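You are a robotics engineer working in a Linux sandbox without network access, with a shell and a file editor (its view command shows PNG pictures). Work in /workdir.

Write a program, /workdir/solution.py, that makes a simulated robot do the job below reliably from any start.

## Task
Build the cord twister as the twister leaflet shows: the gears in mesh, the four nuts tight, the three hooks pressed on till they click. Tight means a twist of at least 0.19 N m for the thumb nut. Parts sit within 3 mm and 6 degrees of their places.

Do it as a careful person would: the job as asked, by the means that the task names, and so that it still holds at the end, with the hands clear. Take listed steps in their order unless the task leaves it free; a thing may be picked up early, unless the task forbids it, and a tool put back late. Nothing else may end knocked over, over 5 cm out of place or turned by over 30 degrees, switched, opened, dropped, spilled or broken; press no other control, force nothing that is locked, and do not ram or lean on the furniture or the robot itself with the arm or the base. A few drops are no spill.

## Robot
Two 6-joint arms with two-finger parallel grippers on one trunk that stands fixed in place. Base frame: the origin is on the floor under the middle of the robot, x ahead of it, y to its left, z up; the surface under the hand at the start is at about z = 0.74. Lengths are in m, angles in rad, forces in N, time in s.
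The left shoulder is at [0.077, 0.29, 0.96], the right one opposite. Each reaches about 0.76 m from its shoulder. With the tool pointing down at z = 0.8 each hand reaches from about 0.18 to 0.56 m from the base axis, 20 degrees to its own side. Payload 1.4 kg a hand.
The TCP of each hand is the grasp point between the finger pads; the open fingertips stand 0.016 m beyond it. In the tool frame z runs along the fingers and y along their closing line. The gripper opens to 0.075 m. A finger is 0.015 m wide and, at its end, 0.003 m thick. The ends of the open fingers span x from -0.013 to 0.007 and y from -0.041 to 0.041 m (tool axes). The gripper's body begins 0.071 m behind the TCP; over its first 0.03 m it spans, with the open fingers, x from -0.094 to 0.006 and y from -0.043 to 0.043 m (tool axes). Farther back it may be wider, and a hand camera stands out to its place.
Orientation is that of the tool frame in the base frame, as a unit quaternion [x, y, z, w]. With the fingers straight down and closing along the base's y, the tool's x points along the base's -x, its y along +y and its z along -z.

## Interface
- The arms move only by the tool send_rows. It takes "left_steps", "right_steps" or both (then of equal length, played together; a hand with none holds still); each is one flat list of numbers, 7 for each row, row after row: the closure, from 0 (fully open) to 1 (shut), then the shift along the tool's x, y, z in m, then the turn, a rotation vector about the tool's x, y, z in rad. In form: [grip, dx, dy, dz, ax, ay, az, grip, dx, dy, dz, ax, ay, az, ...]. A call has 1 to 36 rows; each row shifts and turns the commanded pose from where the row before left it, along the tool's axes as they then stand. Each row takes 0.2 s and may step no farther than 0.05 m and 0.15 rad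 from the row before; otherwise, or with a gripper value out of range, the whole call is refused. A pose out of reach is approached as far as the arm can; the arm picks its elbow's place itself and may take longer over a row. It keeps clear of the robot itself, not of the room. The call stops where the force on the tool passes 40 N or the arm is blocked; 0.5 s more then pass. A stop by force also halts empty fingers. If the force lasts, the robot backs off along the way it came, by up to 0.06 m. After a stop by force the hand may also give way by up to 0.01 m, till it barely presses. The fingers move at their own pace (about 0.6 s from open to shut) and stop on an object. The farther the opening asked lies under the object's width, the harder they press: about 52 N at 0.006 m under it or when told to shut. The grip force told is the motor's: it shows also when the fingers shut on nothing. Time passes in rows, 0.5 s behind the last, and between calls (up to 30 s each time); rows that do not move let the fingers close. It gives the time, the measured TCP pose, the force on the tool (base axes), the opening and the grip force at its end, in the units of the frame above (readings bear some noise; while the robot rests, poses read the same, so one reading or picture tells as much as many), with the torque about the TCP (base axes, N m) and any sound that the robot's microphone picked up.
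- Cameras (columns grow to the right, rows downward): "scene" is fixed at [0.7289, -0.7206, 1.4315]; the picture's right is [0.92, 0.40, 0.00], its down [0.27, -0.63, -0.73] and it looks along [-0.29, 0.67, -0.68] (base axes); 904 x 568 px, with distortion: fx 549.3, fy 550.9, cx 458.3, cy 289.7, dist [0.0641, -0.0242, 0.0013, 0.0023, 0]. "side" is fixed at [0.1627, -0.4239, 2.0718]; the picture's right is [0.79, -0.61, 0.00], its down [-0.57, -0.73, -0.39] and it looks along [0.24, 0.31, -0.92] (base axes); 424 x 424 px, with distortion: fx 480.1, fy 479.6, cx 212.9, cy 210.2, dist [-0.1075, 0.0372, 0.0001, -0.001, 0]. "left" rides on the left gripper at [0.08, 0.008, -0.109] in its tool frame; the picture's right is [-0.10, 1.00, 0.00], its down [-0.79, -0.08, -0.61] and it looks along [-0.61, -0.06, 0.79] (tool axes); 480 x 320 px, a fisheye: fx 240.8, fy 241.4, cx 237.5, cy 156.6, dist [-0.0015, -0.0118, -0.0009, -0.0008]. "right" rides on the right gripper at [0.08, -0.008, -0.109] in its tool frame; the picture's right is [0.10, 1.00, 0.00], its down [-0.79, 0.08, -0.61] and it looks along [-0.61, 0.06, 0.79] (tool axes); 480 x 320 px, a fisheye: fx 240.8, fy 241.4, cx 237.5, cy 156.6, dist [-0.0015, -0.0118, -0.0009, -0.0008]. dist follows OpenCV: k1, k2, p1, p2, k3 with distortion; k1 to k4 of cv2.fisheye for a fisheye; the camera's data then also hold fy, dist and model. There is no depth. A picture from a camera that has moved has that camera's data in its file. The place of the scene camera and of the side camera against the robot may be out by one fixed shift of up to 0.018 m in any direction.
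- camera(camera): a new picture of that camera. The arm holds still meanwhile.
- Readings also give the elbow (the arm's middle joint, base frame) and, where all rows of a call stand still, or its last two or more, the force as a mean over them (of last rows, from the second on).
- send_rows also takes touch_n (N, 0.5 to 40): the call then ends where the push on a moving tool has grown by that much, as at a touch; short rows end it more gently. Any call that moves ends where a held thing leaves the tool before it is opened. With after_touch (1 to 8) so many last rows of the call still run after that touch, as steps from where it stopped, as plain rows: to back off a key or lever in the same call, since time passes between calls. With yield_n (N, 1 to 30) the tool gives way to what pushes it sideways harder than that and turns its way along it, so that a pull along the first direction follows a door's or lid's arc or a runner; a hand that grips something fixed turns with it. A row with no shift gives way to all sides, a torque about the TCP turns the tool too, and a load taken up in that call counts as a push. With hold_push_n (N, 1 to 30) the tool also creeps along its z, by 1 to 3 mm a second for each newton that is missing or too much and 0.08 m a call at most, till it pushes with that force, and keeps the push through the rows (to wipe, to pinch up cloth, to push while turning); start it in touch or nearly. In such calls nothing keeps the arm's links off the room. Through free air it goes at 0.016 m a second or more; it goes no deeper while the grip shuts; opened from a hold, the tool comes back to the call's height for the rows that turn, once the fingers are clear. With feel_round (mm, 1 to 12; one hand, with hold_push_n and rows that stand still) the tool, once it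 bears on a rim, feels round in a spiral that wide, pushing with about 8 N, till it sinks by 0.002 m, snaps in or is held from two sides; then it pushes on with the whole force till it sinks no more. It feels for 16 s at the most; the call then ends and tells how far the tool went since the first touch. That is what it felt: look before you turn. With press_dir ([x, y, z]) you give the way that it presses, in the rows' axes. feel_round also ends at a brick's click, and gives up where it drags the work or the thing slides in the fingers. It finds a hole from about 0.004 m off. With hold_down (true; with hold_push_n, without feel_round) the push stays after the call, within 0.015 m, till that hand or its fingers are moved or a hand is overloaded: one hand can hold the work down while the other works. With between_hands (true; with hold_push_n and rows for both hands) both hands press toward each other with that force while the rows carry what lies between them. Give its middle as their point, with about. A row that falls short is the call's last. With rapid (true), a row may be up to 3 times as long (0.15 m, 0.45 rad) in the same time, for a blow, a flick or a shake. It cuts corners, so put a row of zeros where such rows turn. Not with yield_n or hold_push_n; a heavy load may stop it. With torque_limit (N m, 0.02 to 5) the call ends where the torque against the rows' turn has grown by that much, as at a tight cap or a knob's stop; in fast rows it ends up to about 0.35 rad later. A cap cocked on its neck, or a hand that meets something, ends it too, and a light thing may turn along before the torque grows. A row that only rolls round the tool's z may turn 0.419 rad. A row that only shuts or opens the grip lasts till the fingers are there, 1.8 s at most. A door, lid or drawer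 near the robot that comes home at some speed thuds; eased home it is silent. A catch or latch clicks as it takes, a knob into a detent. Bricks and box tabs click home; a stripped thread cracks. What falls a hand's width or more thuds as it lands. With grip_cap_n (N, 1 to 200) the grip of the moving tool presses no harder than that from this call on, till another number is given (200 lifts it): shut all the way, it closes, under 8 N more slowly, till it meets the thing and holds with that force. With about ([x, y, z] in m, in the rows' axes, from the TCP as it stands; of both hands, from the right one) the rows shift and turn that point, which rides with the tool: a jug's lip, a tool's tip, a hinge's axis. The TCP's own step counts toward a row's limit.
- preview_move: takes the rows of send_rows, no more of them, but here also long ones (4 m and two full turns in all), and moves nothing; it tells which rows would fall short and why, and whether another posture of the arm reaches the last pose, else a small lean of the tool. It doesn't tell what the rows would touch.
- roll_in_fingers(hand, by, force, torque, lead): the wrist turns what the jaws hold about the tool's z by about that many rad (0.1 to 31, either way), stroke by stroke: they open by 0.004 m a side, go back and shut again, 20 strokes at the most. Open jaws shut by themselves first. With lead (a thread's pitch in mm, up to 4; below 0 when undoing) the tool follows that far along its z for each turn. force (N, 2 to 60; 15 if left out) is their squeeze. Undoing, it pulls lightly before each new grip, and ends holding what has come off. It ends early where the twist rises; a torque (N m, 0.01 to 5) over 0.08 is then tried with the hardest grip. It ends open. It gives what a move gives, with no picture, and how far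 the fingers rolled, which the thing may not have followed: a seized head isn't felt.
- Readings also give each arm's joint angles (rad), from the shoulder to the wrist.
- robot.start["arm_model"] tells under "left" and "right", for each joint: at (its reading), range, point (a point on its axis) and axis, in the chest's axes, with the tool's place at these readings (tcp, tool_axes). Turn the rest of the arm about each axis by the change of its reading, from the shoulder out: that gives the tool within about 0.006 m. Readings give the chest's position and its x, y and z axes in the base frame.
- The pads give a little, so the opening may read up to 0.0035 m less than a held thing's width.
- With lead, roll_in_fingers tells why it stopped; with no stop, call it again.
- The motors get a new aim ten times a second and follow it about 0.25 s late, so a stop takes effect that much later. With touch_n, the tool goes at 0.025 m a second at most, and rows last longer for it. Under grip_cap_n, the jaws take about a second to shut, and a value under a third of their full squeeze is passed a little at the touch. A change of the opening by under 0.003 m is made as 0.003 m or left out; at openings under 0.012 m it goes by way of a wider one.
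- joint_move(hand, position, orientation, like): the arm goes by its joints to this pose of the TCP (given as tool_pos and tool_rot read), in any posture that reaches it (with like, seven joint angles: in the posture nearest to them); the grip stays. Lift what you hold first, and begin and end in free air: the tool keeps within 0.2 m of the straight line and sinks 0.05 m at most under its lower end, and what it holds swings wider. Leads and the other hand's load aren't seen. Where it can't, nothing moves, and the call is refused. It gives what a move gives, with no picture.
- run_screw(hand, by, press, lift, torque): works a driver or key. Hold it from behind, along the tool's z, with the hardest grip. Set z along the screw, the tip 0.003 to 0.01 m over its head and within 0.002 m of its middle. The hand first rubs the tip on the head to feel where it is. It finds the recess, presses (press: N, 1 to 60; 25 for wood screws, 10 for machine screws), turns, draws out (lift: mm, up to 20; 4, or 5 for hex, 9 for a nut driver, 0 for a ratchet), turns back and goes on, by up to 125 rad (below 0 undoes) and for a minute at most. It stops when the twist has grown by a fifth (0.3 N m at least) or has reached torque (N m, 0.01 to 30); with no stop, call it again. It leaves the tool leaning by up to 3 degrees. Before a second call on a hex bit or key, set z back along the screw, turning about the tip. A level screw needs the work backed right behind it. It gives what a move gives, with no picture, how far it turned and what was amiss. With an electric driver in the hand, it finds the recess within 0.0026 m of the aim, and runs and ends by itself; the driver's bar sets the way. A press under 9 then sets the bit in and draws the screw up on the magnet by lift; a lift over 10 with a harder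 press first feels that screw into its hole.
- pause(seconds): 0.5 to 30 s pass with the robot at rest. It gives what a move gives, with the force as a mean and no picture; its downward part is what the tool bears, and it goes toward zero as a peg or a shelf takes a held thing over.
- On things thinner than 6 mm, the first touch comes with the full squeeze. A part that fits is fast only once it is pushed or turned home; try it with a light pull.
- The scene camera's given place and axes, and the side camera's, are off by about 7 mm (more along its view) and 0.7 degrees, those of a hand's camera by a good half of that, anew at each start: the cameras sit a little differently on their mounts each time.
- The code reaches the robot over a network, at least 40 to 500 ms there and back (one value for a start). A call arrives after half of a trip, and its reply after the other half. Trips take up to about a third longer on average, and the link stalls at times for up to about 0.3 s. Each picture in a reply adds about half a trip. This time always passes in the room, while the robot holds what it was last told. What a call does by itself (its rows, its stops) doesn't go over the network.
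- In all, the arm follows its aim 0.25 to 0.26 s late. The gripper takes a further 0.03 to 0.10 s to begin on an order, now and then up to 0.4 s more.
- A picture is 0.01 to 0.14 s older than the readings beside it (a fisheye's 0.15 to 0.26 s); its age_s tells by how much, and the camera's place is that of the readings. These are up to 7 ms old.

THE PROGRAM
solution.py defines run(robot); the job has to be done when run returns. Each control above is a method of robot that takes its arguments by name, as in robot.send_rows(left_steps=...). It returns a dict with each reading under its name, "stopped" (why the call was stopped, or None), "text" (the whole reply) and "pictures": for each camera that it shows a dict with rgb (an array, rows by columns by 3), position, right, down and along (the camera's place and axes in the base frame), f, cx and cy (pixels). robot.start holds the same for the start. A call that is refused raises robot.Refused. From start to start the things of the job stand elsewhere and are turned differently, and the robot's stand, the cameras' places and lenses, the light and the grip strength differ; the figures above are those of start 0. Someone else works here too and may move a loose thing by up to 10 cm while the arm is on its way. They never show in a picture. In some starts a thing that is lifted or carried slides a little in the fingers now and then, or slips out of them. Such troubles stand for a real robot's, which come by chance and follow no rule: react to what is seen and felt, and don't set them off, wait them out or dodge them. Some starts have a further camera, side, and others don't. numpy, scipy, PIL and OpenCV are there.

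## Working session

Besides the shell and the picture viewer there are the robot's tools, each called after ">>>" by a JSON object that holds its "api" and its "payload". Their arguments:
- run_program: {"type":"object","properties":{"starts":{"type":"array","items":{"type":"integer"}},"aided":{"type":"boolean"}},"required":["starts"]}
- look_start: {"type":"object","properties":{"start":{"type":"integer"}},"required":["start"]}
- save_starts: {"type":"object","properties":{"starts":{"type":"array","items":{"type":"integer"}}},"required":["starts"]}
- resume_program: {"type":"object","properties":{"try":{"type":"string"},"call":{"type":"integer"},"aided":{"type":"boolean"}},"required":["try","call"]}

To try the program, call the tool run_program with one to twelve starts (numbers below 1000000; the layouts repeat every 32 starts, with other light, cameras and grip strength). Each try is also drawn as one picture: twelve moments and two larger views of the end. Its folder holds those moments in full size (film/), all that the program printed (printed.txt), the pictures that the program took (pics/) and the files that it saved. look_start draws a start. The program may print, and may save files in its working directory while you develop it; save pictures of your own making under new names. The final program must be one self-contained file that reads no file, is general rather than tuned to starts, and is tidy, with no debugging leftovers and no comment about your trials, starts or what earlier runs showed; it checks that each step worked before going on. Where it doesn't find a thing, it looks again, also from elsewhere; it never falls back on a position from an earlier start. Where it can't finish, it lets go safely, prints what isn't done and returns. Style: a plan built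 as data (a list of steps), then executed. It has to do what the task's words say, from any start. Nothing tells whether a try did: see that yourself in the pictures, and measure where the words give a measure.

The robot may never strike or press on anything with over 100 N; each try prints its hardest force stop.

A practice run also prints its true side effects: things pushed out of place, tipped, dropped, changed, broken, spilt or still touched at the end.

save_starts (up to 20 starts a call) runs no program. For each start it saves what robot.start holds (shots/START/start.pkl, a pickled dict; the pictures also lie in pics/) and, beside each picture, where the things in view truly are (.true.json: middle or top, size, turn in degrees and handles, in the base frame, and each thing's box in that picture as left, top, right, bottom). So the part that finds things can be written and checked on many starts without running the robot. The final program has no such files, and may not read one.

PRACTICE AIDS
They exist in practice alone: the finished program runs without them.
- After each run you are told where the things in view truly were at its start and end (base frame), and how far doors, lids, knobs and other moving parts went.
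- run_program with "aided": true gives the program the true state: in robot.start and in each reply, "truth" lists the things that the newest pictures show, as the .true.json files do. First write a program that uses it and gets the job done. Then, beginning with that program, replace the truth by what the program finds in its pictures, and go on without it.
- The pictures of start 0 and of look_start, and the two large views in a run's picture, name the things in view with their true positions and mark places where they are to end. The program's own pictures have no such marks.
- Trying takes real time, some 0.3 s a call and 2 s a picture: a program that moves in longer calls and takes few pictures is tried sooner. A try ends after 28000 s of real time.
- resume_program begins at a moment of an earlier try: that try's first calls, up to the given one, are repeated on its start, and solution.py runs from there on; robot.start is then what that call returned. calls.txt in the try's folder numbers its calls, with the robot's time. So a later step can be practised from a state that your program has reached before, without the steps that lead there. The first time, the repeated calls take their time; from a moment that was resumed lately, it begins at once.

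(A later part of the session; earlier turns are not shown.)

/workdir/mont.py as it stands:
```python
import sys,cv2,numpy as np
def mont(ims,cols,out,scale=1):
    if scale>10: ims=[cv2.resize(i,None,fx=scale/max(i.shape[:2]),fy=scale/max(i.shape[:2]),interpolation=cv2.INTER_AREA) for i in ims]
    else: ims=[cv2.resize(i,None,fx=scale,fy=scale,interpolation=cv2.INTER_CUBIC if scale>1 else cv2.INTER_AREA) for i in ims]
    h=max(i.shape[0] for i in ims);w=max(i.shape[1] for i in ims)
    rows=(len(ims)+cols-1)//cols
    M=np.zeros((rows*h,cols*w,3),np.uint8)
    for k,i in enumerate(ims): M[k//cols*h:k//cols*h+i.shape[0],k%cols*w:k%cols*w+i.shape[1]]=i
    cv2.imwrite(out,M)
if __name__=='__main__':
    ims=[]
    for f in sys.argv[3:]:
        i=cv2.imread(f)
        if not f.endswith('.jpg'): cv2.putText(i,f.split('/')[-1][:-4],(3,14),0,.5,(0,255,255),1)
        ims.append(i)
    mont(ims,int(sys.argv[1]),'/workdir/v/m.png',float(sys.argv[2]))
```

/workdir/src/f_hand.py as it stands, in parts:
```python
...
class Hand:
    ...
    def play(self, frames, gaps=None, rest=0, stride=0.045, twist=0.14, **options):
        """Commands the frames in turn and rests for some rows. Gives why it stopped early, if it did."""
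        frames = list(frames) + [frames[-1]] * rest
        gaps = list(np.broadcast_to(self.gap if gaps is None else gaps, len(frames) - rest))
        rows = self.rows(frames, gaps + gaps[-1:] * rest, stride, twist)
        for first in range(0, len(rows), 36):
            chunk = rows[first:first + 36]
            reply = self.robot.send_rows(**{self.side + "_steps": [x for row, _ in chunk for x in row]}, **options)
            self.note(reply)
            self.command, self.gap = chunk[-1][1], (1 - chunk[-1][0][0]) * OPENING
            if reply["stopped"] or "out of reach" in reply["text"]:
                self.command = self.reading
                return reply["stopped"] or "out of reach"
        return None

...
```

```bash
cd /workdir; for s in 5 0 9 10 13; do echo == $s; grep -E "checkpoint" runs/031_start$s/log.txt | awk '{printf "%s:%s/%s ", $3,$5,$(NF-2)}'; echo; done; grep -E "STROKES|set nut 1" runs/031_start*/log.txt | head -20 | cut -c1-140
```

```text
== 5
0:0/0 1:55/59 2:143/228 3:173/273 4:235/360 5:266/400 6:295/441 7:339/513 8:375/565 9:412/624 10:452/681 11:482/732 12:516/784 12e:565/12e 
== 0
0:0/0 1:57/52 2:153/231 3:183/264 4:222/311 5:251/349 6:328/440 7:460/605 8:1600/2054 9:1741/2226 10:1777/2270 11:1805/2308 12:1860/2370 12e:3698/12e 
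== 9
0:0/0 1:57/57 2:151/232 3:184/277 4:221/330 5:252/372 6:291/421 7:328/478 8:382/559 9:617/871 10:681/960 11:710/998 12:747/1052 13:1477/2923 14:1510/2954 15:2774/6323 16:2802/6359 17:3156/7446 18:3185/7482 19:4156/10132 20:4190/10206 21:4255/10315 21e:4255/21e 
== 10
0:0/0 1:55/56 2:143/219 3:174/261 4:202/304 5:236/351 6:264/387 7:301/445 8:336/503 9:371/563 10:407/614 11:439/661 12:467/703 12e:1394/12e 
== 13
0:0/0 1:57/59 2:149/236 3:179/278 4:207/322 5:235/361 6:261/399 7:295/451 8:333/519 9:610/991 10:655/1081 11:724/1176 12:752/1222 12e:2097/12e 
runs/031_start0/log.txt:== checkpoint 11 call 1805 set nut 1 on real 2308 cpu 113
runs/031_start0/log.txt:!!! set nut 1 on: the thumb nut is not where it was
runs/031_start0/log.txt:  STROKES left tilt 60 at [-7.8  0.  16.5] 10.0..-85.0 1.0s
runs/031_start0/log.txt:  STROKES left tilt 60 at [-7.8  0.  16.5] 15.0..-85.0 1.1s
runs/031_start0/log.txt:  STROKES left tilt 60 at [-7.8  0.  16.5] 15.0..-85.0 1.1s
runs/031_start0/log.txt:  STROKES left tilt 60 at [-7.8  0.  16.5] 15.0..-85.0 1.0s
runs/031_start0/log.txt:  STROKES left tilt 60 at [-7.8  0.  16.5] 15.0..-85.0 1.1s
runs/031_start0/log.txt:  STROKES left tilt 60 at [-7.8  0.  16.5] 15.0..-85.0 1.2s
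runs/031_start10/log.txt:== checkpoint 11 call 439 set nut 1 on real 661 cpu 72
runs/031_start10/log.txt:  STROKES left tilt 55 at [-7.4  0.  17.2] 15.0..-85.0 0.7s
runs/031_start10/log.txt:  STROKES left tilt 55 at [-7.4  0.  17.2] 15.0..-85.0 0.7s
runs/031_start10/log.txt:  STROKES left tilt 55 at [-7.4  0.  17.2] 15.0..-85.0 0.7s
runs/031_start10/log.txt:  STROKES left tilt 55 at [-7.4  0.  17.2] 15.0..-85.0 0.7s
runs/031_start10/log.txt:  STROKES left tilt 55 at [-7.4  0.  17.2] 15.0..-85.0 0.8s
runs/031_start10/log.txt:  STROKES left tilt 55 at [-7.4  0.  17.2] 15.0..-85.0 0.7s
runs/031_start13/log.txt:== checkpoint 11 call 724 set nut 1 on real 1176 cpu 81
runs/031_start13/log.txt:  STROKES left tilt 35 at [-7.2  0.  20.2] 50.0..-70.0 1.1s
runs/031_start13/log.txt:  STROKES left tilt 35 at [-7.2  0.  20.2] 50.0..-70.0 1.0s
runs/031_start13/log.txt:  STROKES left tilt 20 at [-3.1  0.  20.5] 15.0..-40.0 1.0s
runs/031_start13/log.txt:  STROKES left tilt 20 at [-3.1  0.  20.5] 15.0..-40.0 1.1s
```

```bash
cd /workdir; n=$(grep -n "checkpoint 12 " runs/031_start10/log.txt | cut -d: -f1); sed -n "$n,+150p" runs/031_start10/log.txt | cut -c1-175 | sed -e 's/send_rows//' -e 's/stopped in row/SR/' -e "s/{'torque_limit': 0.2}/TL/" | awk 'NR<26 || NR>70'
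```

```text
== checkpoint 12 call 467 tighten nut 1 real 703 cpu 73
  STROKES left tilt 55 at [-7.4  0.  17.2] 15.0..-85.0 0.7s
#468 t=796.6  l 7  p=[592.8  73.7 860. ] F=[1.1, -0.3, 0.3] T=[0.03, 0.05, 0.03] w=34.3 g=0.0 
#469 camera left
  GAUGE ov106 thumb nut h 7.1 sc 0.56 TRUE [-10.   2.  -1.] tilt 0 yaw 93.0
    track107 BASE sc 0.53 sh 0.17 moved [1.1 0.7 0.2]mm [ 0.  -0.2 -0.1]deg sd [0.5 0.6 0.5] at [551.5  13.5 778.1]
#470 t=798.8  l 4  p=[594.7  75.4 841.4] F=[-0.3, 0.0, -0.3] T=[-0.04, 0.04, 0.0] w=34.3 g=0.0 
#471 t=799.8  l 1  p=[594.7  75.5 841.4] F=[-1.2, -0.2, 0.7] T=[-0.06, 0.02, 0.04] w=34.3 g=0.0 
#472 t=802.2  l 8  p=[592.9  68.6 842.9] F=[-2.2, 0.8, 0.3] T=[0.01, -0.01, -0.04] w=34.3 g=0.1 
#473 t=803.5  l 1  p=[593.1  69.8 843. ] F=[-0.8, -0.1, 0.3] T=[0.05, -0.02, 0.03] w=23.8 g=15.6 
#474 t=807.1  l 14 TL p=[599.1  77.4 840.1] F=[-3.4, -1.1, -0.2] T=[0.03, 0.01, 0.06] w=23.5 g=15.2 
#475 t=808.2  l 1  p=[599.2  77.3 839.2] F=[2.3, -0.2, -0.8] T=[0.0, -0.02, -0.03] w=33.6 g=0.1 
#476 t=811.8  l 14  p=[592.5  68.1 843. ] F=[-1.1, 1.2, -0.1] T=[0.02, -0.01, -0.01] w=33.6 g=0.0 
#477 t=813.0  l 1  p=[592.1  68.6 842.6] F=[1.0, 0.9, -0.2] T=[0.01, 0.0, 0.0] w=22.8 g=7.2 
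#478 t=816.6  l 14 TL p=[598.9  77.5 839.6] F=[-4.0, 0.2, -0.1] T=[0.07, 0.01, 0.05] w=22.8 g=7.3 
#479 t=817.8  l 1  p=[599.6  77.5 840.9] F=[-1.8, -0.1, 0.6] T=[0.03, -0.01, 0.0] w=33.8 g=0.0 
#480 t=821.5  l 15  p=[592.4  68.8 843.3] F=[-1.3, 0.5, -0.6] T=[-0.01, 0.02, -0.01] w=33.8 g=0.0 
#481 t=822.7  l 1  p=[592.3  68.8 843.1] F=[-2.3, 0.8, 0.6] T=[0.05, -0.01, -0.04] w=23.8 g=10.4 
#482 t=826.3  l 14 TL p=[598.8  75.7 840.2] F=[-4.5, 0.6, 1.0] T=[-0.01, -0.07, 0.04] w=22.8 g=6.1 
#483 t=827.2  l 1  p=[598.6  76.  838.5] F=[-1.1, 0.1, -0.8] T=[0.04, 0.0, 0.0] w=33.8 g=0.1 
#484 t=830.8  l 14  p=[591.8  67.3 843.5] F=[-1.5, 0.1, -0.4] T=[0.01, 0.01, -0.01] w=33.8 g=0.0 
#485 t=831.8  l 1  p=[591.5  68.8 842.9] F=[-0.6, -0.2, 1.5] T=[0.02, 0.04, -0.02] w=23.8 g=9.8 
#486 t=835.4  l 14 TL p=[599.1  76.7 840.1] F=[1.9, -0.6, 0.4] T=[0.0, 0.05, 0.01] w=22.8 g=6.0 
#487 t=836.6  l 1  p=[599.1  76.7 840. ] F=[-0.1, 0.4, 0.5] T=[0.01, 0.03, 0.0] w=33.8 g=0.0 
#488 t=840.3  l 15  p=[591.4  67.  843.1] F=[-2.6, 1.2, 0.6] T=[0.02, -0.01, 0.0] w=33.8 g=0.1 
#534 t=951.3  l 14 TL p=[598.2  75.  838.6] F=[-1.8, 0.6, 0.1] T=[0.0, 0.01, 0.03] w=22.8 g=6.0 
#535 t=952.4  l 1  p=[599.   74.7 839.4] F=[-2.6, 1.0, 0.4] T=[0.02, 0.02, 0.01] w=33.8 g=0.0 
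#536 t=956.2  l 15  p=[592.2  64.6 842.5] F=[0.0, 0.3, -0.1] T=[0.03, -0.02, -0.05] w=33.8 g=0.1 
#537 t=957.3  l 1  p=[591.1  67.4 842.3] F=[-2.0, -0.1, 1.9] T=[-0.01, 0.0, -0.02] w=23.5 g=9.4 
#538 t=960.9  l 14 TL p=[598.3  74.3 838.5] F=[-3.8, 1.2, -0.2] T=[0.02, -0.05, 0.05] w=22.8 g=5.6 
#539 t=962.0  l 1  p=[598.3  74.  837.7] F=[1.0, 0.4, -0.4] T=[0.0, 0.02, 0.04] w=33.8 g=0.1 
#540 t=965.8  l 15  p=[592.1  64.2 841.9] F=[-1.6, 1.2, 1.1] T=[0.01, 0.0, -0.01] w=33.8 g=0.0 
#541 t=966.9  l 1  p=[591.3  67.2 841.7] F=[-2.3, 0.5, 1.6] T=[-0.02, 0.02, 0.0] w=23.5 g=9.3 
#542 t=970.5  l 14 TL p=[598.4  74.9 837.8] F=[-4.2, 1.5, 1.3] T=[0.04, 0.03, 0.05] w=22.8 g=5.7 
#543 t=971.7  l 1  p=[598.9  73.2 840. ] F=[-2.0, 1.1, -0.3] T=[0.02, -0.02, 0.0] w=33.8 g=0.0 
#544 t=975.5  l 15  p=[591.1  64.7 842. ] F=[-0.3, 1.3, -0.2] T=[0.02, -0.04, -0.05] w=33.8 g=0.0 
#545 t=976.6  l 1  p=[590.3  66.7 841.3] F=[-0.9, 1.1, 1.0] T=[-0.02, -0.01, -0.04] w=23.5 g=9.1 
#546 t=980.1  l 14 TL p=[598.2  76.  837.7] F=[-2.2, 1.7, -0.1] T=[-0.02, -0.02, 0.01] w=22.8 g=6.0 
#547 t=981.3  l 1  p=[598.   75.4 836.8] F=[-0.4, -0.1, -0.3] T=[0.05, 0.03, 0.0] w=33.8 g=0.0 
#548 t=985.1  l 15  p=[591.6  64.1 841.4] F=[-1.8, 1.1, -0.2] T=[0.01, 0.01, -0.02] w=33.8 g=0.1 
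#549 t=986.0  l 1  p=[590.8  67.  841.4] F=[-1.6, 1.2, 0.9] T=[-0.01, -0.05, -0.02] w=23.5 g=9.8 
#550 t=989.6  l 14 TL p=[598.3  74.9 838. ] F=[-1.7, 0.3, -0.5] T=[-0.02, -0.02, 0.01] w=22.8 g=5.8 
#551 t=990.9  l 1  p=[598.   74.  838.7] F=[-2.5, -0.8, -0.3] T=[0.02, 0.0, 0.03] w=33.8 g=0.0 
#552 t=994.6  l 15  p=[591.1  63.8 841.5] F=[-1.7, 0.4, 0.1] T=[0.01, -0.01, -0.01] w=33.8 g=0.0 
#553 t=995.8  l 1  p=[590.   67.1 840.9] F=[-0.6, -0.1, 2.5] T=[0.01, 0.0, -0.05] w=23.5 g=9.1 
#554 t=999.3  l 14 TL p=[598.1  75.5 837.6] F=[-1.1, 0.5, -0.5] T=[0.05, 0.04, 0.02] w=22.8 g=6.3 
#555 t=1000.5  l 1  p=[598.3  73.5 837.4] F=[2.1, -0.7, -0.3] T=[0.01, 0.01, 0.0] w=33.8 g=0.0 
#556 t=1004.2  l 15  p=[591.7  64.2 842. ] F=[-0.9, 1.4, -0.5] T=[-0.01, -0.01, -0.03] w=33.8 g=0.1 
#557 t=1005.4  l 1  p=[590.9  67.1 841.6] F=[-1.4, 0.2, 1.4] T=[-0.01, -0.02, 0.01] w=23.5 g=9.0 
#558 t=1009.0  l 14 TL p=[598.6  75.  837.9] F=[-1.6, 1.4, -0.3] T=[-0.01, -0.04, 0.06] w=22.8 g=6.3 
#559 t=1010.1  l 1  p=[597.8  74.8 837.2] F=[1.6, -0.2, 0.8] T=[0.02, 0.0, 0.01] w=33.8 g=0.0 
#560 t=1013.9  l 15  p=[591.4  63.9 842.4] F=[-0.7, 0.9, -0.1] T=[0.0, 0.03, 0.03] w=33.8 g=0.0 
#561 t=1015.0  l 1  p=[590.3  66.5 842. ] F=[-2.9, 2.4, 1.0] T=[0.02, 0.01, 0.01] w=23.5 g=8.7 
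#562 t=1018.6  l 14 TL p=[598.5  75.3 837.9] F=[-2.4, 1.3, -0.2] T=[0.02, 0.05, 0.03] w=22.8 g=5.5 
#563 t=1019.7  l 1  p=[598.8  73.9 839.1] F=[-1.9, 0.3, 0.2] T=[0.02, 0.01, 0.01] w=33.8 g=0.0 
#564 t=1023.5  l 15  p=[591.3  63.1 842. ] F=[-2.0, 1.5, 0.6] T=[0.02, 0.05, 0.01] w=33.8 g=0.0 
#565 t=1024.6  l 1  p=[590.6  66.6 841.8] F=[-1.0, 1.9, -0.2] T=[0.0, -0.03, 0.04] w=23.5 g=8.6 
#566 t=1028.6  l 14 TL p=[598.6  74.5 837.3] F=[-0.7, 0.6, 0.0] T=[0.1, 0.09, 0.08] w=23.5 g=15.0 
#567 t=1029.8  l 1  p=[598.1  73.3 838. ] F=[-1.5, -0.8, 0.3] T=[0.0, 0.01, 0.07] w=33.6 g=0.0 
#568 t=1033.5  l 15  p=[590.9  63.7 841.6] F=[-1.4, 1.1, 0.3] T=[0.05, 0.0, 0.0] w=33.6 g=0.1 
#569 t=1034.7  l 1  p=[590.   66.4 841.4] F=[-1.4, 1.1, 1.5] T=[-0.08, -0.02, 0.06] w=22.8 g=7.1 
#570 t=1039.9  l 14 TL p=[599.7  73.5 839. ] F=[-1.1, -0.6, -0.3] T=[0.01, -0.01, 0.05] w=23.3 g=12.1 
#571 t=1041.0  l 1  p=[599.   72.7 838.9] F=[-0.7, -0.3, -1.3] T=[0.03, 0.0, 0.04] w=34.3 g=0.0 
#572 t=1044.8  l 15  p=[592.   63.1 842.8] F=[-1.5, -0.3, 0.6] T=[-0.02, 0.0, -0.03] w=34.3 g=0.1 
#573 t=1046.7  l 1  p=[590.9  66.9 841.5] F=[0.1, 0.3, 0.8] T=[-0.01, -0.01, 0.02] w=23.0 g=7.5 
#574 t=1051.6  l 14 TL p=[599.6  73.2 839.2] F=[3.6, 0.9, 0.4] T=[0.05, -0.03, 0.13] w=23.0 g=12.0 
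#575 t=1052.6  l 1  p=[598.2  72.8 838.1] F=[1.9, -0.9, -0.3] T=[0.01, -0.02, 0.02] w=34.1 g=0.1 
#576 t=1056.3  l 15  p=[591.   62.5 842.6] F=[-2.0, 1.3, 0.2] T=[0.01, -0.01, -0.02] w=34.1 g=0.1 
#577 t=1058.0  l 1  p=[589.9  66.3 841.9] F=[-2.3, 1.0, -0.3] T=[-0.02, 0.0, -0.03] w=23.0 g=7.1 
#578 t=1062.8  l 14 TL p=[600.1  71.4 839.6] F=[-1.6, -0.4, 0.2] T=[0.01, -0.08, 0.11] w=22.8 g=11.5 
#579 t=1064.3  l 1  p=[600.4  71.9 839.6] F=[1.1, -0.3, -0.3] T=[-0.03, 0.03, -0.01] w=33.8 g=0.1 
#580 t=1068.1  l 15  p=[591.4  63.4 842.6] F=[-1.1, 1.3, 0.3] T=[0.03, 0.0, -0.02] w=33.8 g=0.1 
#581 t=1069.3  l 1  p=[590.2  66.1 842.5] F=[-0.4, 0.9, 0.2] T=[0.04, 0.0, 0.01] w=23.3 g=8.0 
#582 t=1074.0  l 14 TL p=[599.8  73.6 839.5] F=[-1.6, -0.2, 0.3] T=[0.01, 0.03, 0.08] w=23.0 g=9.8 
#583 t=1075.1  l 1  p=[598.2  73.5 838.1] F=[2.0, 0.0, -0.8] T=[0.02, -0.02, -0.01] w=33.8 g=0.1 
#584 t=1078.8  l 15  p=[591.4  62.7 842.9] F=[-2.2, 0.7, 0.3] T=[0.0, 0.0, 0.01] w=33.8 g=0.0 
#585 t=1080.0  l 1  p=[590.7  66.4 842.2] F=[-1.5, 1.6, 1.0] T=[0.01, -0.03, 0.02] w=23.3 g=7.6 
#586 t=1084.7  l 14 TL p=[599.6  72.9 839.1] F=[-1.6, -0.1, -0.9] T=[0.06, -0.05, 0.11] w=22.8 g=10.6 
#587 t=1085.8  l 1  p=[598.   72.8 837.6] F=[2.2, 0.3, -0.6] T=[0.01, 0.02, 0.04] w=33.8 g=0.1 
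#588 t=1089.6  l 15  p=[591.7  63.3 843.3] F=[-0.8, 0.8, 0.2] T=[-0.01, 0.03, 0.04] w=33.8 g=0.1 
#589 t=1090.8  l 1  p=[590.4  66.2 842.5] F=[-2.1, 2.5, 0.0] T=[0.06, 0.06, -0.03] w=23.3 g=8.5 
#590 t=1095.1  l 14 TL p=[600.3  72.2 839.2] F=[-4.0, 0.1, 0.0] T=[-0.02, -0.06, 0.15] w=22.8 g=8.7 
#591 t=1096.1  l 1  p=[599.6  72.  839.4] F=[0.4, -0.6, 0.4] T=[0.01, 0.02, 0.02] w=33.6 g=0.0 
#592 t=1099.8  l 15  p=[592.2  62.8 843.9] F=[0.9, -1.4, 0.4] T=[-0.01, -0.02, -0.02] w=33.6 g=0.1 
#593 t=1101.0  l 1  p=[590.9  66.5 842.2] F=[-1.1, -0.2, 1.3] T=[0.03, 0.03, -0.04] w=23.3 g=9.8 
#594 t=1105.8  l 14 TL p=[599.9  73.7 839.6] F=[-1.3, 0.4, 0.9] T=[0.01, -0.06, 0.07] w=22.8 g=9.4 
#595 t=1106.7  l 1  p=[599.1  73.1 839.8] F=[1.9, -0.3, -0.6] T=[0.01, 0.0, 0.04] w=33.8 g=0.1 
#596 t=1110.5  l 15  p=[591.1  63.6 843.4] F=[-1.4, 1.2, 0.5] T=[0.02, 0.01, -0.04] w=33.8 g=0.2 
#597 t=1111.7  l 1  p=[590.3  66.2 843.4] F=[-1.8, 1.3, 0.0] T=[0.05, 0.05, 0.0] w=23.5 g=9.2 
#598 t=1116.5  l 14 TL p=[600.   73.3 839.9] F=[-1.2, 0.3, -0.8] T=[0.0, -0.07, 0.08] w=22.8 g=9.0 
#599 t=1117.6  l 1  p=[599.7  73.1 840.9] F=[-0.5, 0.5, 0.4] T=[0.04, 0.01, 0.0] w=33.6 g=0.0 
#600 t=1121.4  l 15  p=[590.9  63.3 844.6] F=[-1.3, 0.9, 0.6] T=[-0.03, 0.0, -0.03] w=33.6 g=0.0 
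#601 t=1122.3  l 1  p=[590.4  66.  843.8] F=[-1.8, 1.0, -0.1] T=[0.02, -0.04, -0.02] w=23.5 g=9.1 
#602 t=1127.1  l 14 TL p=[600.2  73.3 840.5] F=[-0.9, 0.5, 0.7] T=[0.0, 0.06, 0.05] w=22.6 g=9.3 
#603 t=1128.2  l 1  p=[598.2  73.  838.4] F=[1.9, -0.9, 0.2] T=[0.0, -0.02, 0.02] w=33.6 g=0.1 
#604 t=1132.0  l 15  p=[591.5  63.9 844.5] F=[-0.4, -0.4, -0.2] T=[-0.01, 0.01, -0.01] w=33.6 g=0.0 
#605 t=1133.2  l 1  p=[590.3  66.5 844. ] F=[-2.0, 1.4, 1.5] T=[0.02, -0.02, -0.03] w=23.5 g=10.4 
#606 t=1137.6  l 14 TL p=[600.2  72.8 840.6] F=[-1.0, -0.6, -0.5] T=[0.05, 0.04, 0.06] w=22.6 g=8.7 
#607 t=1138.5  l 1  p=[599.5  71.9 841. ] F=[-2.2, -0.8, -0.5] T=[0.03, -0.01, -0.01] w=33.6 g=0.1 
#608 t=1142.2  l 15  p=[591.4  62.8 844. ] F=[-2.2, 0.8, -0.4] T=[0.0, -0.02, -0.03] w=33.6 g=0.2 
#609 t=1143.4  l 1  p=[590.4  65.6 843.4] F=[-0.9, 0.3, 0.4] T=[0.05, 0.03, 0.02] w=23.5 g=10.9 
#610 t=1148.5  l 14 TL p=[599.8  73.6 840.7] F=[-2.3, -1.2, 0.0] T=[-0.04, -0.02, 0.07] w=22.8 g=8.8 
#611 t=1149.7  l 1  p=[599.4  72.6 841.3] F=[1.4, -0.6, -0.3] T=[0.02, 0.0, 0.05] w=33.6 g=0.0 
#612 t=1153.4  l 15  p=[591.3  63.4 844.2] F=[-1.0, 0.7, 1.0] T=[0.02, 0.03, 0.0] w=33.6 g=0.1 
#613 t=1154.6  l 1  p=[590.7  65.8 844.2] F=[0.3, 0.7, -0.4] T=[0.02, -0.04, -0.02] w=23.5 g=10.7 
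#614 t=1159.7  l 14 TL p=[600.2  72.8 841. ] F=[-0.8, -0.8, 0.0] T=[0.05, 0.04, 0.1] w=22.6 g=9.7 
```

```bash
cd /workdir; for s in 0 9 13; do echo == $s; grep -E "checkpoint|TAP|SLID|PLAN.*spacer|INSPECT" runs/031_start$s/log.txt | awk '/checkpoint/{k=$3} k>=6&&k<=9' | sed -e 's/  TAP spacer//' -e 's/blocked/x/' -e 's/ end .*tilt/ t/' -e 's/  INSPECT//' -e 's/moved.*deg at/at/' | cut -c1-110 | awk -v s=$s '(s==0&&NR<45)||(s==9&&NR>22&&NR<55)||(s==13&&NR>18&&NR<50)'; done
```

```text
== 0
== checkpoint 6 call 328 slide spacer 1 on real 440 cpu 67
  PLAN spacer at [ 678. -111.  758.] spots 0 0.3s -> right cost 0.4 w 16 tilt 40>40 final True to [597.  26. 7
 ov77 sc 0.74 sh 0.63 at [17.  -0.2 28.5]
 ov78 sc 0.81 sh 0.62 at [19.3 -0.2 24.2]
 ov80 sc 0.82 sh 0.62 at [19.2 -0.2 24.3]
 x free [ 1.5  0.9 -0.9] [ 0.2 -0.5 -0.1] t 52
 x free [ 1.1  0.1 -0.3] [ 0.2 -0.5 -0.2] t 52
 ov82 sc 0.82 sh 0.62 at [19.1 -0.2 24.3]
 x free [ 0.2  1.  -0.6] [-0.1 -0.3 -0. ] t 52
 x free [ 1.1 -0.2 -0.7] [-0.1 -0.3 -0.2] t 52
 x free [ 0.6  0.8 -0.7] [-0.1 -0.3 -0. ] t 52
 x free [ 0.2  0.6 -0.7] [-0.1 -0.3 -0. ] t 52
 x free [-0.1 -0.4  1.2] [-0.2 -0.1 -0.2] t 52
 x free [ 1.   1.  -0.9] [ 0.  -0.3 -0.1] t 52
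 ov84 sc 0.78 sh 0.63 at [19.1 -0.2 24.2]
 x free [ 0.9  0.2 -0.7] [-0.  -0.4 -0.1] t 52
 x free [ 4.   2.1 -0.3] [ 0.6 -1.1 -0.1] t 53
 x free [ 0.5  0.  -1. ] [ 0.  -0.2 -0.1] t 52
 IN free [-0.6 -0.2 -0. ] [ 0.1 -0.1 -0.2] t 52
  SLID True [2.2 1.7 1.5]mm [ 1.1 -1.8 -0.4]deg rest 0.0
== checkpoint 7 call 460 slide spacer 2 on real 605 cpu 70
  PLAN spacer at [355.  57. 766.] spots 0 0.3s -> right cost 0.1 w 16 tilt 25>25 final True to [597. -90. 778.
 ov90 sc 0.67 sh 0.54 at [12.2 -0.  20.7]
 ov91 sc 0.63 sh 0.52 at [12.   0.  20.7]
 ov93 sc 0.65 sh 0.54 at [11.9  0.  20.8]
 x free [-0.1  0.3  0.2] [ 0.  -0.1 -0.1] t 48
 x free [0.5 0.1 0.5] [ 0.1 -0.4 -0.1] t 49
 ov95 sc 0.67 sh 0.51 at [11.8  0.  20.8]
 x free [-0.5 -0.3 -0.7] [0.1 0.  0. ] t 48
 x free [ 0.2 -0.3 -0.2] [0.1 0.1 0.1] t 48
 x free [-0.4  0.  -0.5] [0.  0.1 0.2] t 48
 x free [-0.7 -0.   0.9] [0.  0.  0.2] t 48
 x free [ 0.2 -0.  -0.5] [0.1 0.  0. ] t 48
 x free [-0.3  0.8 -0.6] [0.  0.1 0.2] t 48
 ov97 sc 0.65 sh 0.52 at [11.8  0.  20.9]
 x free [-0.4 -0.1 -0.9] [ 0.  -0.1 -0.1] t 49
 x free [-0.1 -0.1  0. ] [-0.1 -0.   0. ] t 48
 x free [ 0.7  0.5 -0.8] [-0.  -0.3  0.1] t 49
 x free [ 1.6  0.4 -0.8] [ 0.  -0.4 -0.1] t 49
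 x free [ 0.3 -0.1 -0.3] [-0.1 -0.  -0.1] t 49
 x free [3.1 1.1 0.1] [ 0.3 -1.1 -0.1] t 50
 ov99 sc 0.63 sh 0.52 at [11.7  0.  20.9]
 x free [-0.   0.1 -0.3] [-0.1  0.1  0. ] t 48
 x free [ 2.9  1.  -0.1] [ 0.3 -0.9  0. ] t 50
== 9
 ov94 sc 0.64 sh 0.52 at [10.3  0.  19.5]
 x free [-0.1 -0.3  1.2] [ 0.1  0.2 -0.1] t 45
 x free [0.2 0.2 0.4] [-0.   0.3 -0.1] t 45
 ov96 sc 0.59 sh 0.52 at [10.3  0.  19.5]
 x free [1.9 0.9 0.7] [ 0.3 -0.9  0.2] t 46
 x free [2.  1.1 0.4] [ 0.3 -0.9  0.2] t 46
 x free [-0.6  0.2  0.1] [-0.2  0.   0.3] t 45
 x free [ 0.8 -0.2  0.6] [-0.2 -0.1  0.2] t 45
 x free [-0.1  0.4  0.3] [-0.2 -0.1  0.2] t 45
 x free [2.2 1.8 0.4] [ 0.5 -0.9  0.1] t 46
 ov98 sc 0.64 sh 0.52 at [10.3  0.  19.5]
 x free [ 0.4 -0.1 -0.1] [-0.2  0.   0.3] t 45
 x free [ 2.9  2.9 -0. ] [ 0.6 -0.8  0.3] t 46
 x free [-0.5 -0.   0.1] [-0.3  0.   0.3] t 45
 x free [ 0.5 -0.5 -0.9] [-0.1  0.   0.2] t 45
 x free [-0.7  0.4 -0.2] [-0.3  0.1  0.3] t 45
 x free [3.1 1.4 0.5] [ 0.3 -0.7  0.2] t 46
 ov100 sc 0.65 sh 0.52 at [10.3  0.  19.5]
 x free [-0.5  0.1 -0.4] [-0.3  0.2 -0. ] t 45
 IN free [ 2.6  2.6 -0.2] [ 0.6 -0.9 -0.2] t 47
  SLID False [12.8  9.6 29.3]mm [ 2.5 -2.9  0. ]deg rest 0.0
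 ov102 sc 0.64 sh 0.52 at [10.2  0.  19.6]
 x free [ 0.2 -0.4  0.1] [ 0.   0.3 -0.1] t 45
 x free [1.8 1.8 0.3] [ 0.4 -0.3 -0. ] t 46
 x free [-0.2  0.4 -0.3] [-0.1  0.2 -0.1] t 45
 x free [ 0.4  0.2 -0.5] [-0.   0.1 -0.2] t 45
 x free [ 0.3 -1.  -0.1] [-0.1  0.3 -0.2] t 45
 x free [3.2 1.2 0.6] [ 0.6 -0.8 -0.1] t 46
 ov104 sc 0.68 sh 0.51 at [10.2  0.  19.6]
  PLAN spacer at [357. -71. 755.] spots 0 0.3s -> left cost 2.2 w 16 tilt -20>70 final True to [490.  19. 778.
 ov110 sc 0.86 sh 0.80 at [30.7  0.3 23. ]
 ov111 sc 0.85 sh 0.82 at [30.5  0.3 23.3]
== 13
 ov86 sc 0.57 sh 0.56 at [11.9  0.  21.3]
 x free [ 3.5 -1.  -0.5] [-0.5 -2.  -0.1] t 49
 x free [ 3.  -1.1 -0.6] [-0.3 -1.3 -0.1] t 49
 x free [ 2.5 -0.9  1. ] [-0.1 -0.7 -0. ] t 48
 x free [ 2.8 -0.3  1.1] [-0.1 -0.8 -0. ] t 48
 x free [ 3.9 -1.2 -0.6] [-0.4 -1.5 -0.2] t 49
 x free [ 3.  -1.  -0.7] [-0.3 -1.2 -0.1] t 49
 ov88 sc 0.59 sh 0.55 at [11.9 -0.  21.2]
 x free [ 3.3 -0.7  0.1] [-0.6 -1.7  0.3] t 49
 x free [ 2.8 -1.1  0.1] [-0.5 -1.5  0.4] t 49
 x free [-0.5 -0.4  1.4] [-0.   0.1  0.2] t 47
 x free [ 4.5 -1.3  0.5] [-0.5 -1.8  0.2] t 49
 x free [ 3.2 -0.6 -0.9] [-0.4 -1.4  0.3] t 49
 x free [ 2.2 -0.5 -0.6] [-0.5 -1.2  0.3] t 49
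 ov90 sc 0.61 sh 0.54 at [11.9 -0.  21.2]
 x free [ 2.4 -1.   1.3] [-0.5 -0.5  0.3] t 48
 x free [ 1.9 -0.5 -0.5] [-0.4 -0.5  0.5] t 49
 x free [ 2.5 -0.6  1.3] [-0.4 -0.5  0.5] t 48
 x free [-0.2  0.7  0.5] [-0.3 -0.   0.4] t 47
 x free [ 3.3 -1.4 -0.1] [-0.6 -1.1  0.2] t 49
 IN free [ 1.2 -0.9  0.4] [-0.5 -0.4  0.3] t 49
  SLID False [14.1 -6.1 30.4]mm [-1.7 -4.1  0.1]deg rest 0.0
 ov92 sc 0.60 sh 0.54 at [11.9 -0.  21.2]
 x free [ 3.3 -0.6 -0.6] [-1.1 -1.7  0.2] t 49
 x free [ 3.2 -0.7 -0.3] [-0.9 -1.   0.3] t 49
 x free [ 2.6 -1.   1.1] [-0.8 -0.6  0.2] t 48
 x free [ 3.  -0.5  0.9] [-0.7 -0.6  0.3] t 48
 x free [ 2.7 -1.3  0.1] [-0.9 -1.   0. ] t 49
 x free [ 2.5 -0.5 -0.5] [-0.8 -0.9  0.3] t 49
 ov94 sc 0.61 sh 0.54 at [11.9 -0.  21.2]
  PLAN spacer at [436. 404. 755.] spots 0 0.3s -> left cost 3.0 w 16 tilt -15>75 final True to [476. 178. 825.
```

```bash
cd /workdir; n=$(grep -n "checkpoint 7 " runs/031_start0/log.txt | cut -d: -f1); sed -n "$n,+48p" runs/031_start0/log.txt | cut -c1-160 | sed -e 's/send_rows//'; cd runs/031_start0/ov; python /workdir/mont.py 6 250 087.jpg 088.jpg 089.jpg 090.jpg 091.jpg 092.jpg 074.jpg 075.jpg 076.jpg 077.jpg 078.jpg 079.jpg
```

```text
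== checkpoint 7 call 460 slide spacer 2 on real 605 cpu 70
  PLAN spacer at [355.  57. 766.] spots 0 0.3s -> right cost 0.1 w 16 tilt 25>25 final True to [597. -90. 778.]
#461 t=688.4  r 14  p=[348.1  65.4 817.4] F=[-0.3, -0.1, 0.4] T=[-0.03, -0.03, 0.01] w=25.7 g=0.1 
#462 camera right
    track87 SPACER sc 0.80 sh 1.00 moved [ 2.6 -0.1 -0.7]mm [0.3 0.1 0. ]deg sd [0.7 0.8 1. ] at [357.1  56.9 747.2]
#463 t=690.6  r 7  p=[352.2  62.4 795.1] F=[-0.3, 0.1, 0.7] T=[-0.01, -0.01, -0.02] w=25.7 g=0.1 
#464 camera right
    track88 SPACER sc 0.78 sh 1.00 moved [ 0.6 -0.9  0.8]mm [0.1 0.  0. ]deg sd [0.5 0.6 0.6] at [357.8  56.  748. ]
#465 t=692.5  r 6  p=[353.   62.1 782.1] F=[0.1, 0.8, 0.8] T=[-0.03, -0.02, 0.01] w=25.7 g=0.1 
#466 camera right
    track89 SPACER sc 0.70 sh 1.00 moved [-0.5 -0.1  0.3]mm [0.1 0.  0. ]deg sd [0.4 0.6 0.5] at [357.3  55.9 748.3]
#467 t=693.9  r 3  p=[353.6  61.8 780.5] F=[-0.2, 0.6, 0.4] T=[0.0, 0.01, -0.02] w=25.7 g=0.0 
#468 t=695.9  r 3 {'grip_cap_n': 7} p=[353.1  62.6 780.6] F=[-0.2, -0.1, 0.7] T=[0.0, 0.01, -0.09] w=15.3 g=6.1 
#469 t=697.0  r 3 {'grip_cap_n': 200} p=[353.1  62.6 780.6] F=[-1.0, 0.1, 0.6] T=[-0.01, 0.03, 0.0] w=14.8 g=52.2 
#470 t=699.2  r 8  p=[352.7  61.4 813.1] F=[0.3, -0.4, -0.4] T=[0.05, 0.04, -0.01] w=14.8 g=52.2 
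#471 camera right
  INSPECT ov90 sc 0.67 sh 0.54 moved [ 5.1 -0.  -5.2]mm [ 0.1 23.3  0.4]deg at [12.2 -0.  20.7]
#472 t=703.1  r 15  p=[585.5 -90.1 879.2] F=[-0.7, 0.3, 0.6] T=[-0.02, -0.03, 0.02] w=14.8 g=52.7 
#473 camera right
  INSPECT ov91 sc 0.63 sh 0.52 moved [-0.2  0.  -0. ]mm [0.5 0.  1. ]deg at [12.   0.  20.7]
    track92 BASE sc 0.72 sh 0.16 moved [0.  0.8 0.1]mm [-0.   0.   0.1]deg sd [0.6 0.5 0.5] at [538.9 -31.2 778.1]
#474 t=704.8  r 3  p=[588.3 -87.  876.4] F=[0.4, -0.1, 0.2] T=[-0.02, 0.03, 0.04] w=14.8 g=52.2 
#475 camera right
  INSPECT ov93 sc 0.65 sh 0.54 moved [-0.1  0.   0.1]mm [-0.2 -0.  -0.4]deg at [11.9  0.  20.8]
    track94 BASE sc 0.68 sh 0.16 moved [-0.1  1.2  0.2]mm [-0.  -0.   0.1]deg sd [0.6 0.5 0.5] at [538.8 -30.8 778.1]
  LINED [-0.8 -0.6 64.9]mm [-0.  -0.1  0. ]deg
#476 t=706.4  r 3  p=[589.5 -86.9 874.6] F=[0.1, 1.1, 1.1] T=[-0.03, -0.01, 0.0] w=14.8 g=51.5 
#477 t=707.5  r 3  p=[589.1 -86.7 873.6] F=[0.6, -0.6, 0.0] T=[0.02, 0.05, 0.02] w=14.8 g=51.7 
#478 t=708.7  r 3  p=[589.  -87.1 869.7] F=[-1.3, -1.0, -0.2] T=[-0.02, 0.02, 0.0] w=14.8 g=51.7 
#479 t=709.9  r 3  p=[589.1 -86.4 868.3] F=[-1.8, -0.8, 2.0] T=[-0.04, 0.02, 0.02] w=14.8 g=52.0 
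#480 t=711.1  r 3  p=[589.  -86.  867.5] F=[-2.2, -0.9, 4.6] T=[-0.03, 0.1, 0.02] w=14.8 g=51.6 
  TAP spacer blocked free [-0.1  0.3  0.2] [ 0.  -0.1 -0.1] end [-0.1  0.3  0.2] tilt 48
#481 t=712.2  r 3  p=[590.3 -86.9 874.6] F=[0.2, -0.4, -1.1] T=[0.01, 0.02, -0.03] w=14.8 g=51.8 
#482 t=713.4  r 3  p=[590.6 -86.4 874.7] F=[-0.9, -1.0, 0.0] T=[0.02, 0.0, 0.01] w=14.8 g=51.6 
#483 t=714.6  r 3  p=[589.2 -86.7 871.9] F=[0.8, -0.4, 1.0] T=[-0.01, 0.02, 0.01] w=14.8 g=51.7 
#484 t=715.7  r 3  p=[589.  -86.4 869.3] F=[0.4, -0.8, -0.2] T=[-0.04, 0.04, 0.03] w=14.8 g=51.9 
#485 t=716.9  r 3  p=[589.2 -85.8 868.3] F=[-1.1, -1.1, 1.7] T=[0.02, 0.08, 0.01] w=14.8 g=52.4 
#486 t=718.1  r 3  p=[589.5 -86.3 867.8] F=[-2.0, -1.1, 6.1] T=[-0.05, 0.12, 0.01] w=14.8 g=51.9 
  TAP spacer blocked free [0.5 0.1 0.5] [ 0.1 -0.4 -0.1] end [0.5 0.1 0.5] tilt 49
#487 t=719.7  r 5  p=[589.8 -85.3 875.5] F=[-0.1, -0.8, -0.3] T=[0.01, 0.02, 0.01] w=14.8 g=52.1 
#488 camera right
  INSPECT ov95 sc 0.67 sh 0.51 moved [-0.1  0.   0. ]mm [0.1 0.1 0.2]deg at [11.8  0.  20.8]
    track96 BASE sc 0.68 sh 0.15 moved [-0.1  1.3  1.2]mm [-0.  -0.1  0.1]deg sd [0.7 0.5 0.5] at [538.8 -30.6 779.2]
#489 t=721.3  r 3  p=[590.2 -86.7 877.1] F=[0.0, -0.1, -1.3] T=[-0.01, 0.01, 0.01] w=14.8 g=52.1 
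#490 t=722.5  r 3  p=[589.3 -87.  878.2] F=[1.2, 0.5, 0.6] T=[0.02, 0.0, -0.02] w=14.8 g=51.3 
  LINED [ 0.3 -0.8 65.7]mm [ 0.1  0.  -0.1]deg
#491 t=723.6  r 3  p=[588.6 -86.9 877.2] F=[0.5, 0.6, -0.3] T=[-0.01, 0.03, -0.03] w=14.8 g=52.0 
#492 t=724.8  r 3  p=[589.4 -86.6 875.8] F=[0.3, -0.5, -0.2] T=[-0.05, -0.02, 0.04] w=14.8 g=51.6 
#493 t=726.0  r 3  p=[589.3 -86.3 873.5] F=[-1.0, 0.7, 1.1] T=[0.0, -0.02, 0.03] w=14.8 g=52.2 
```

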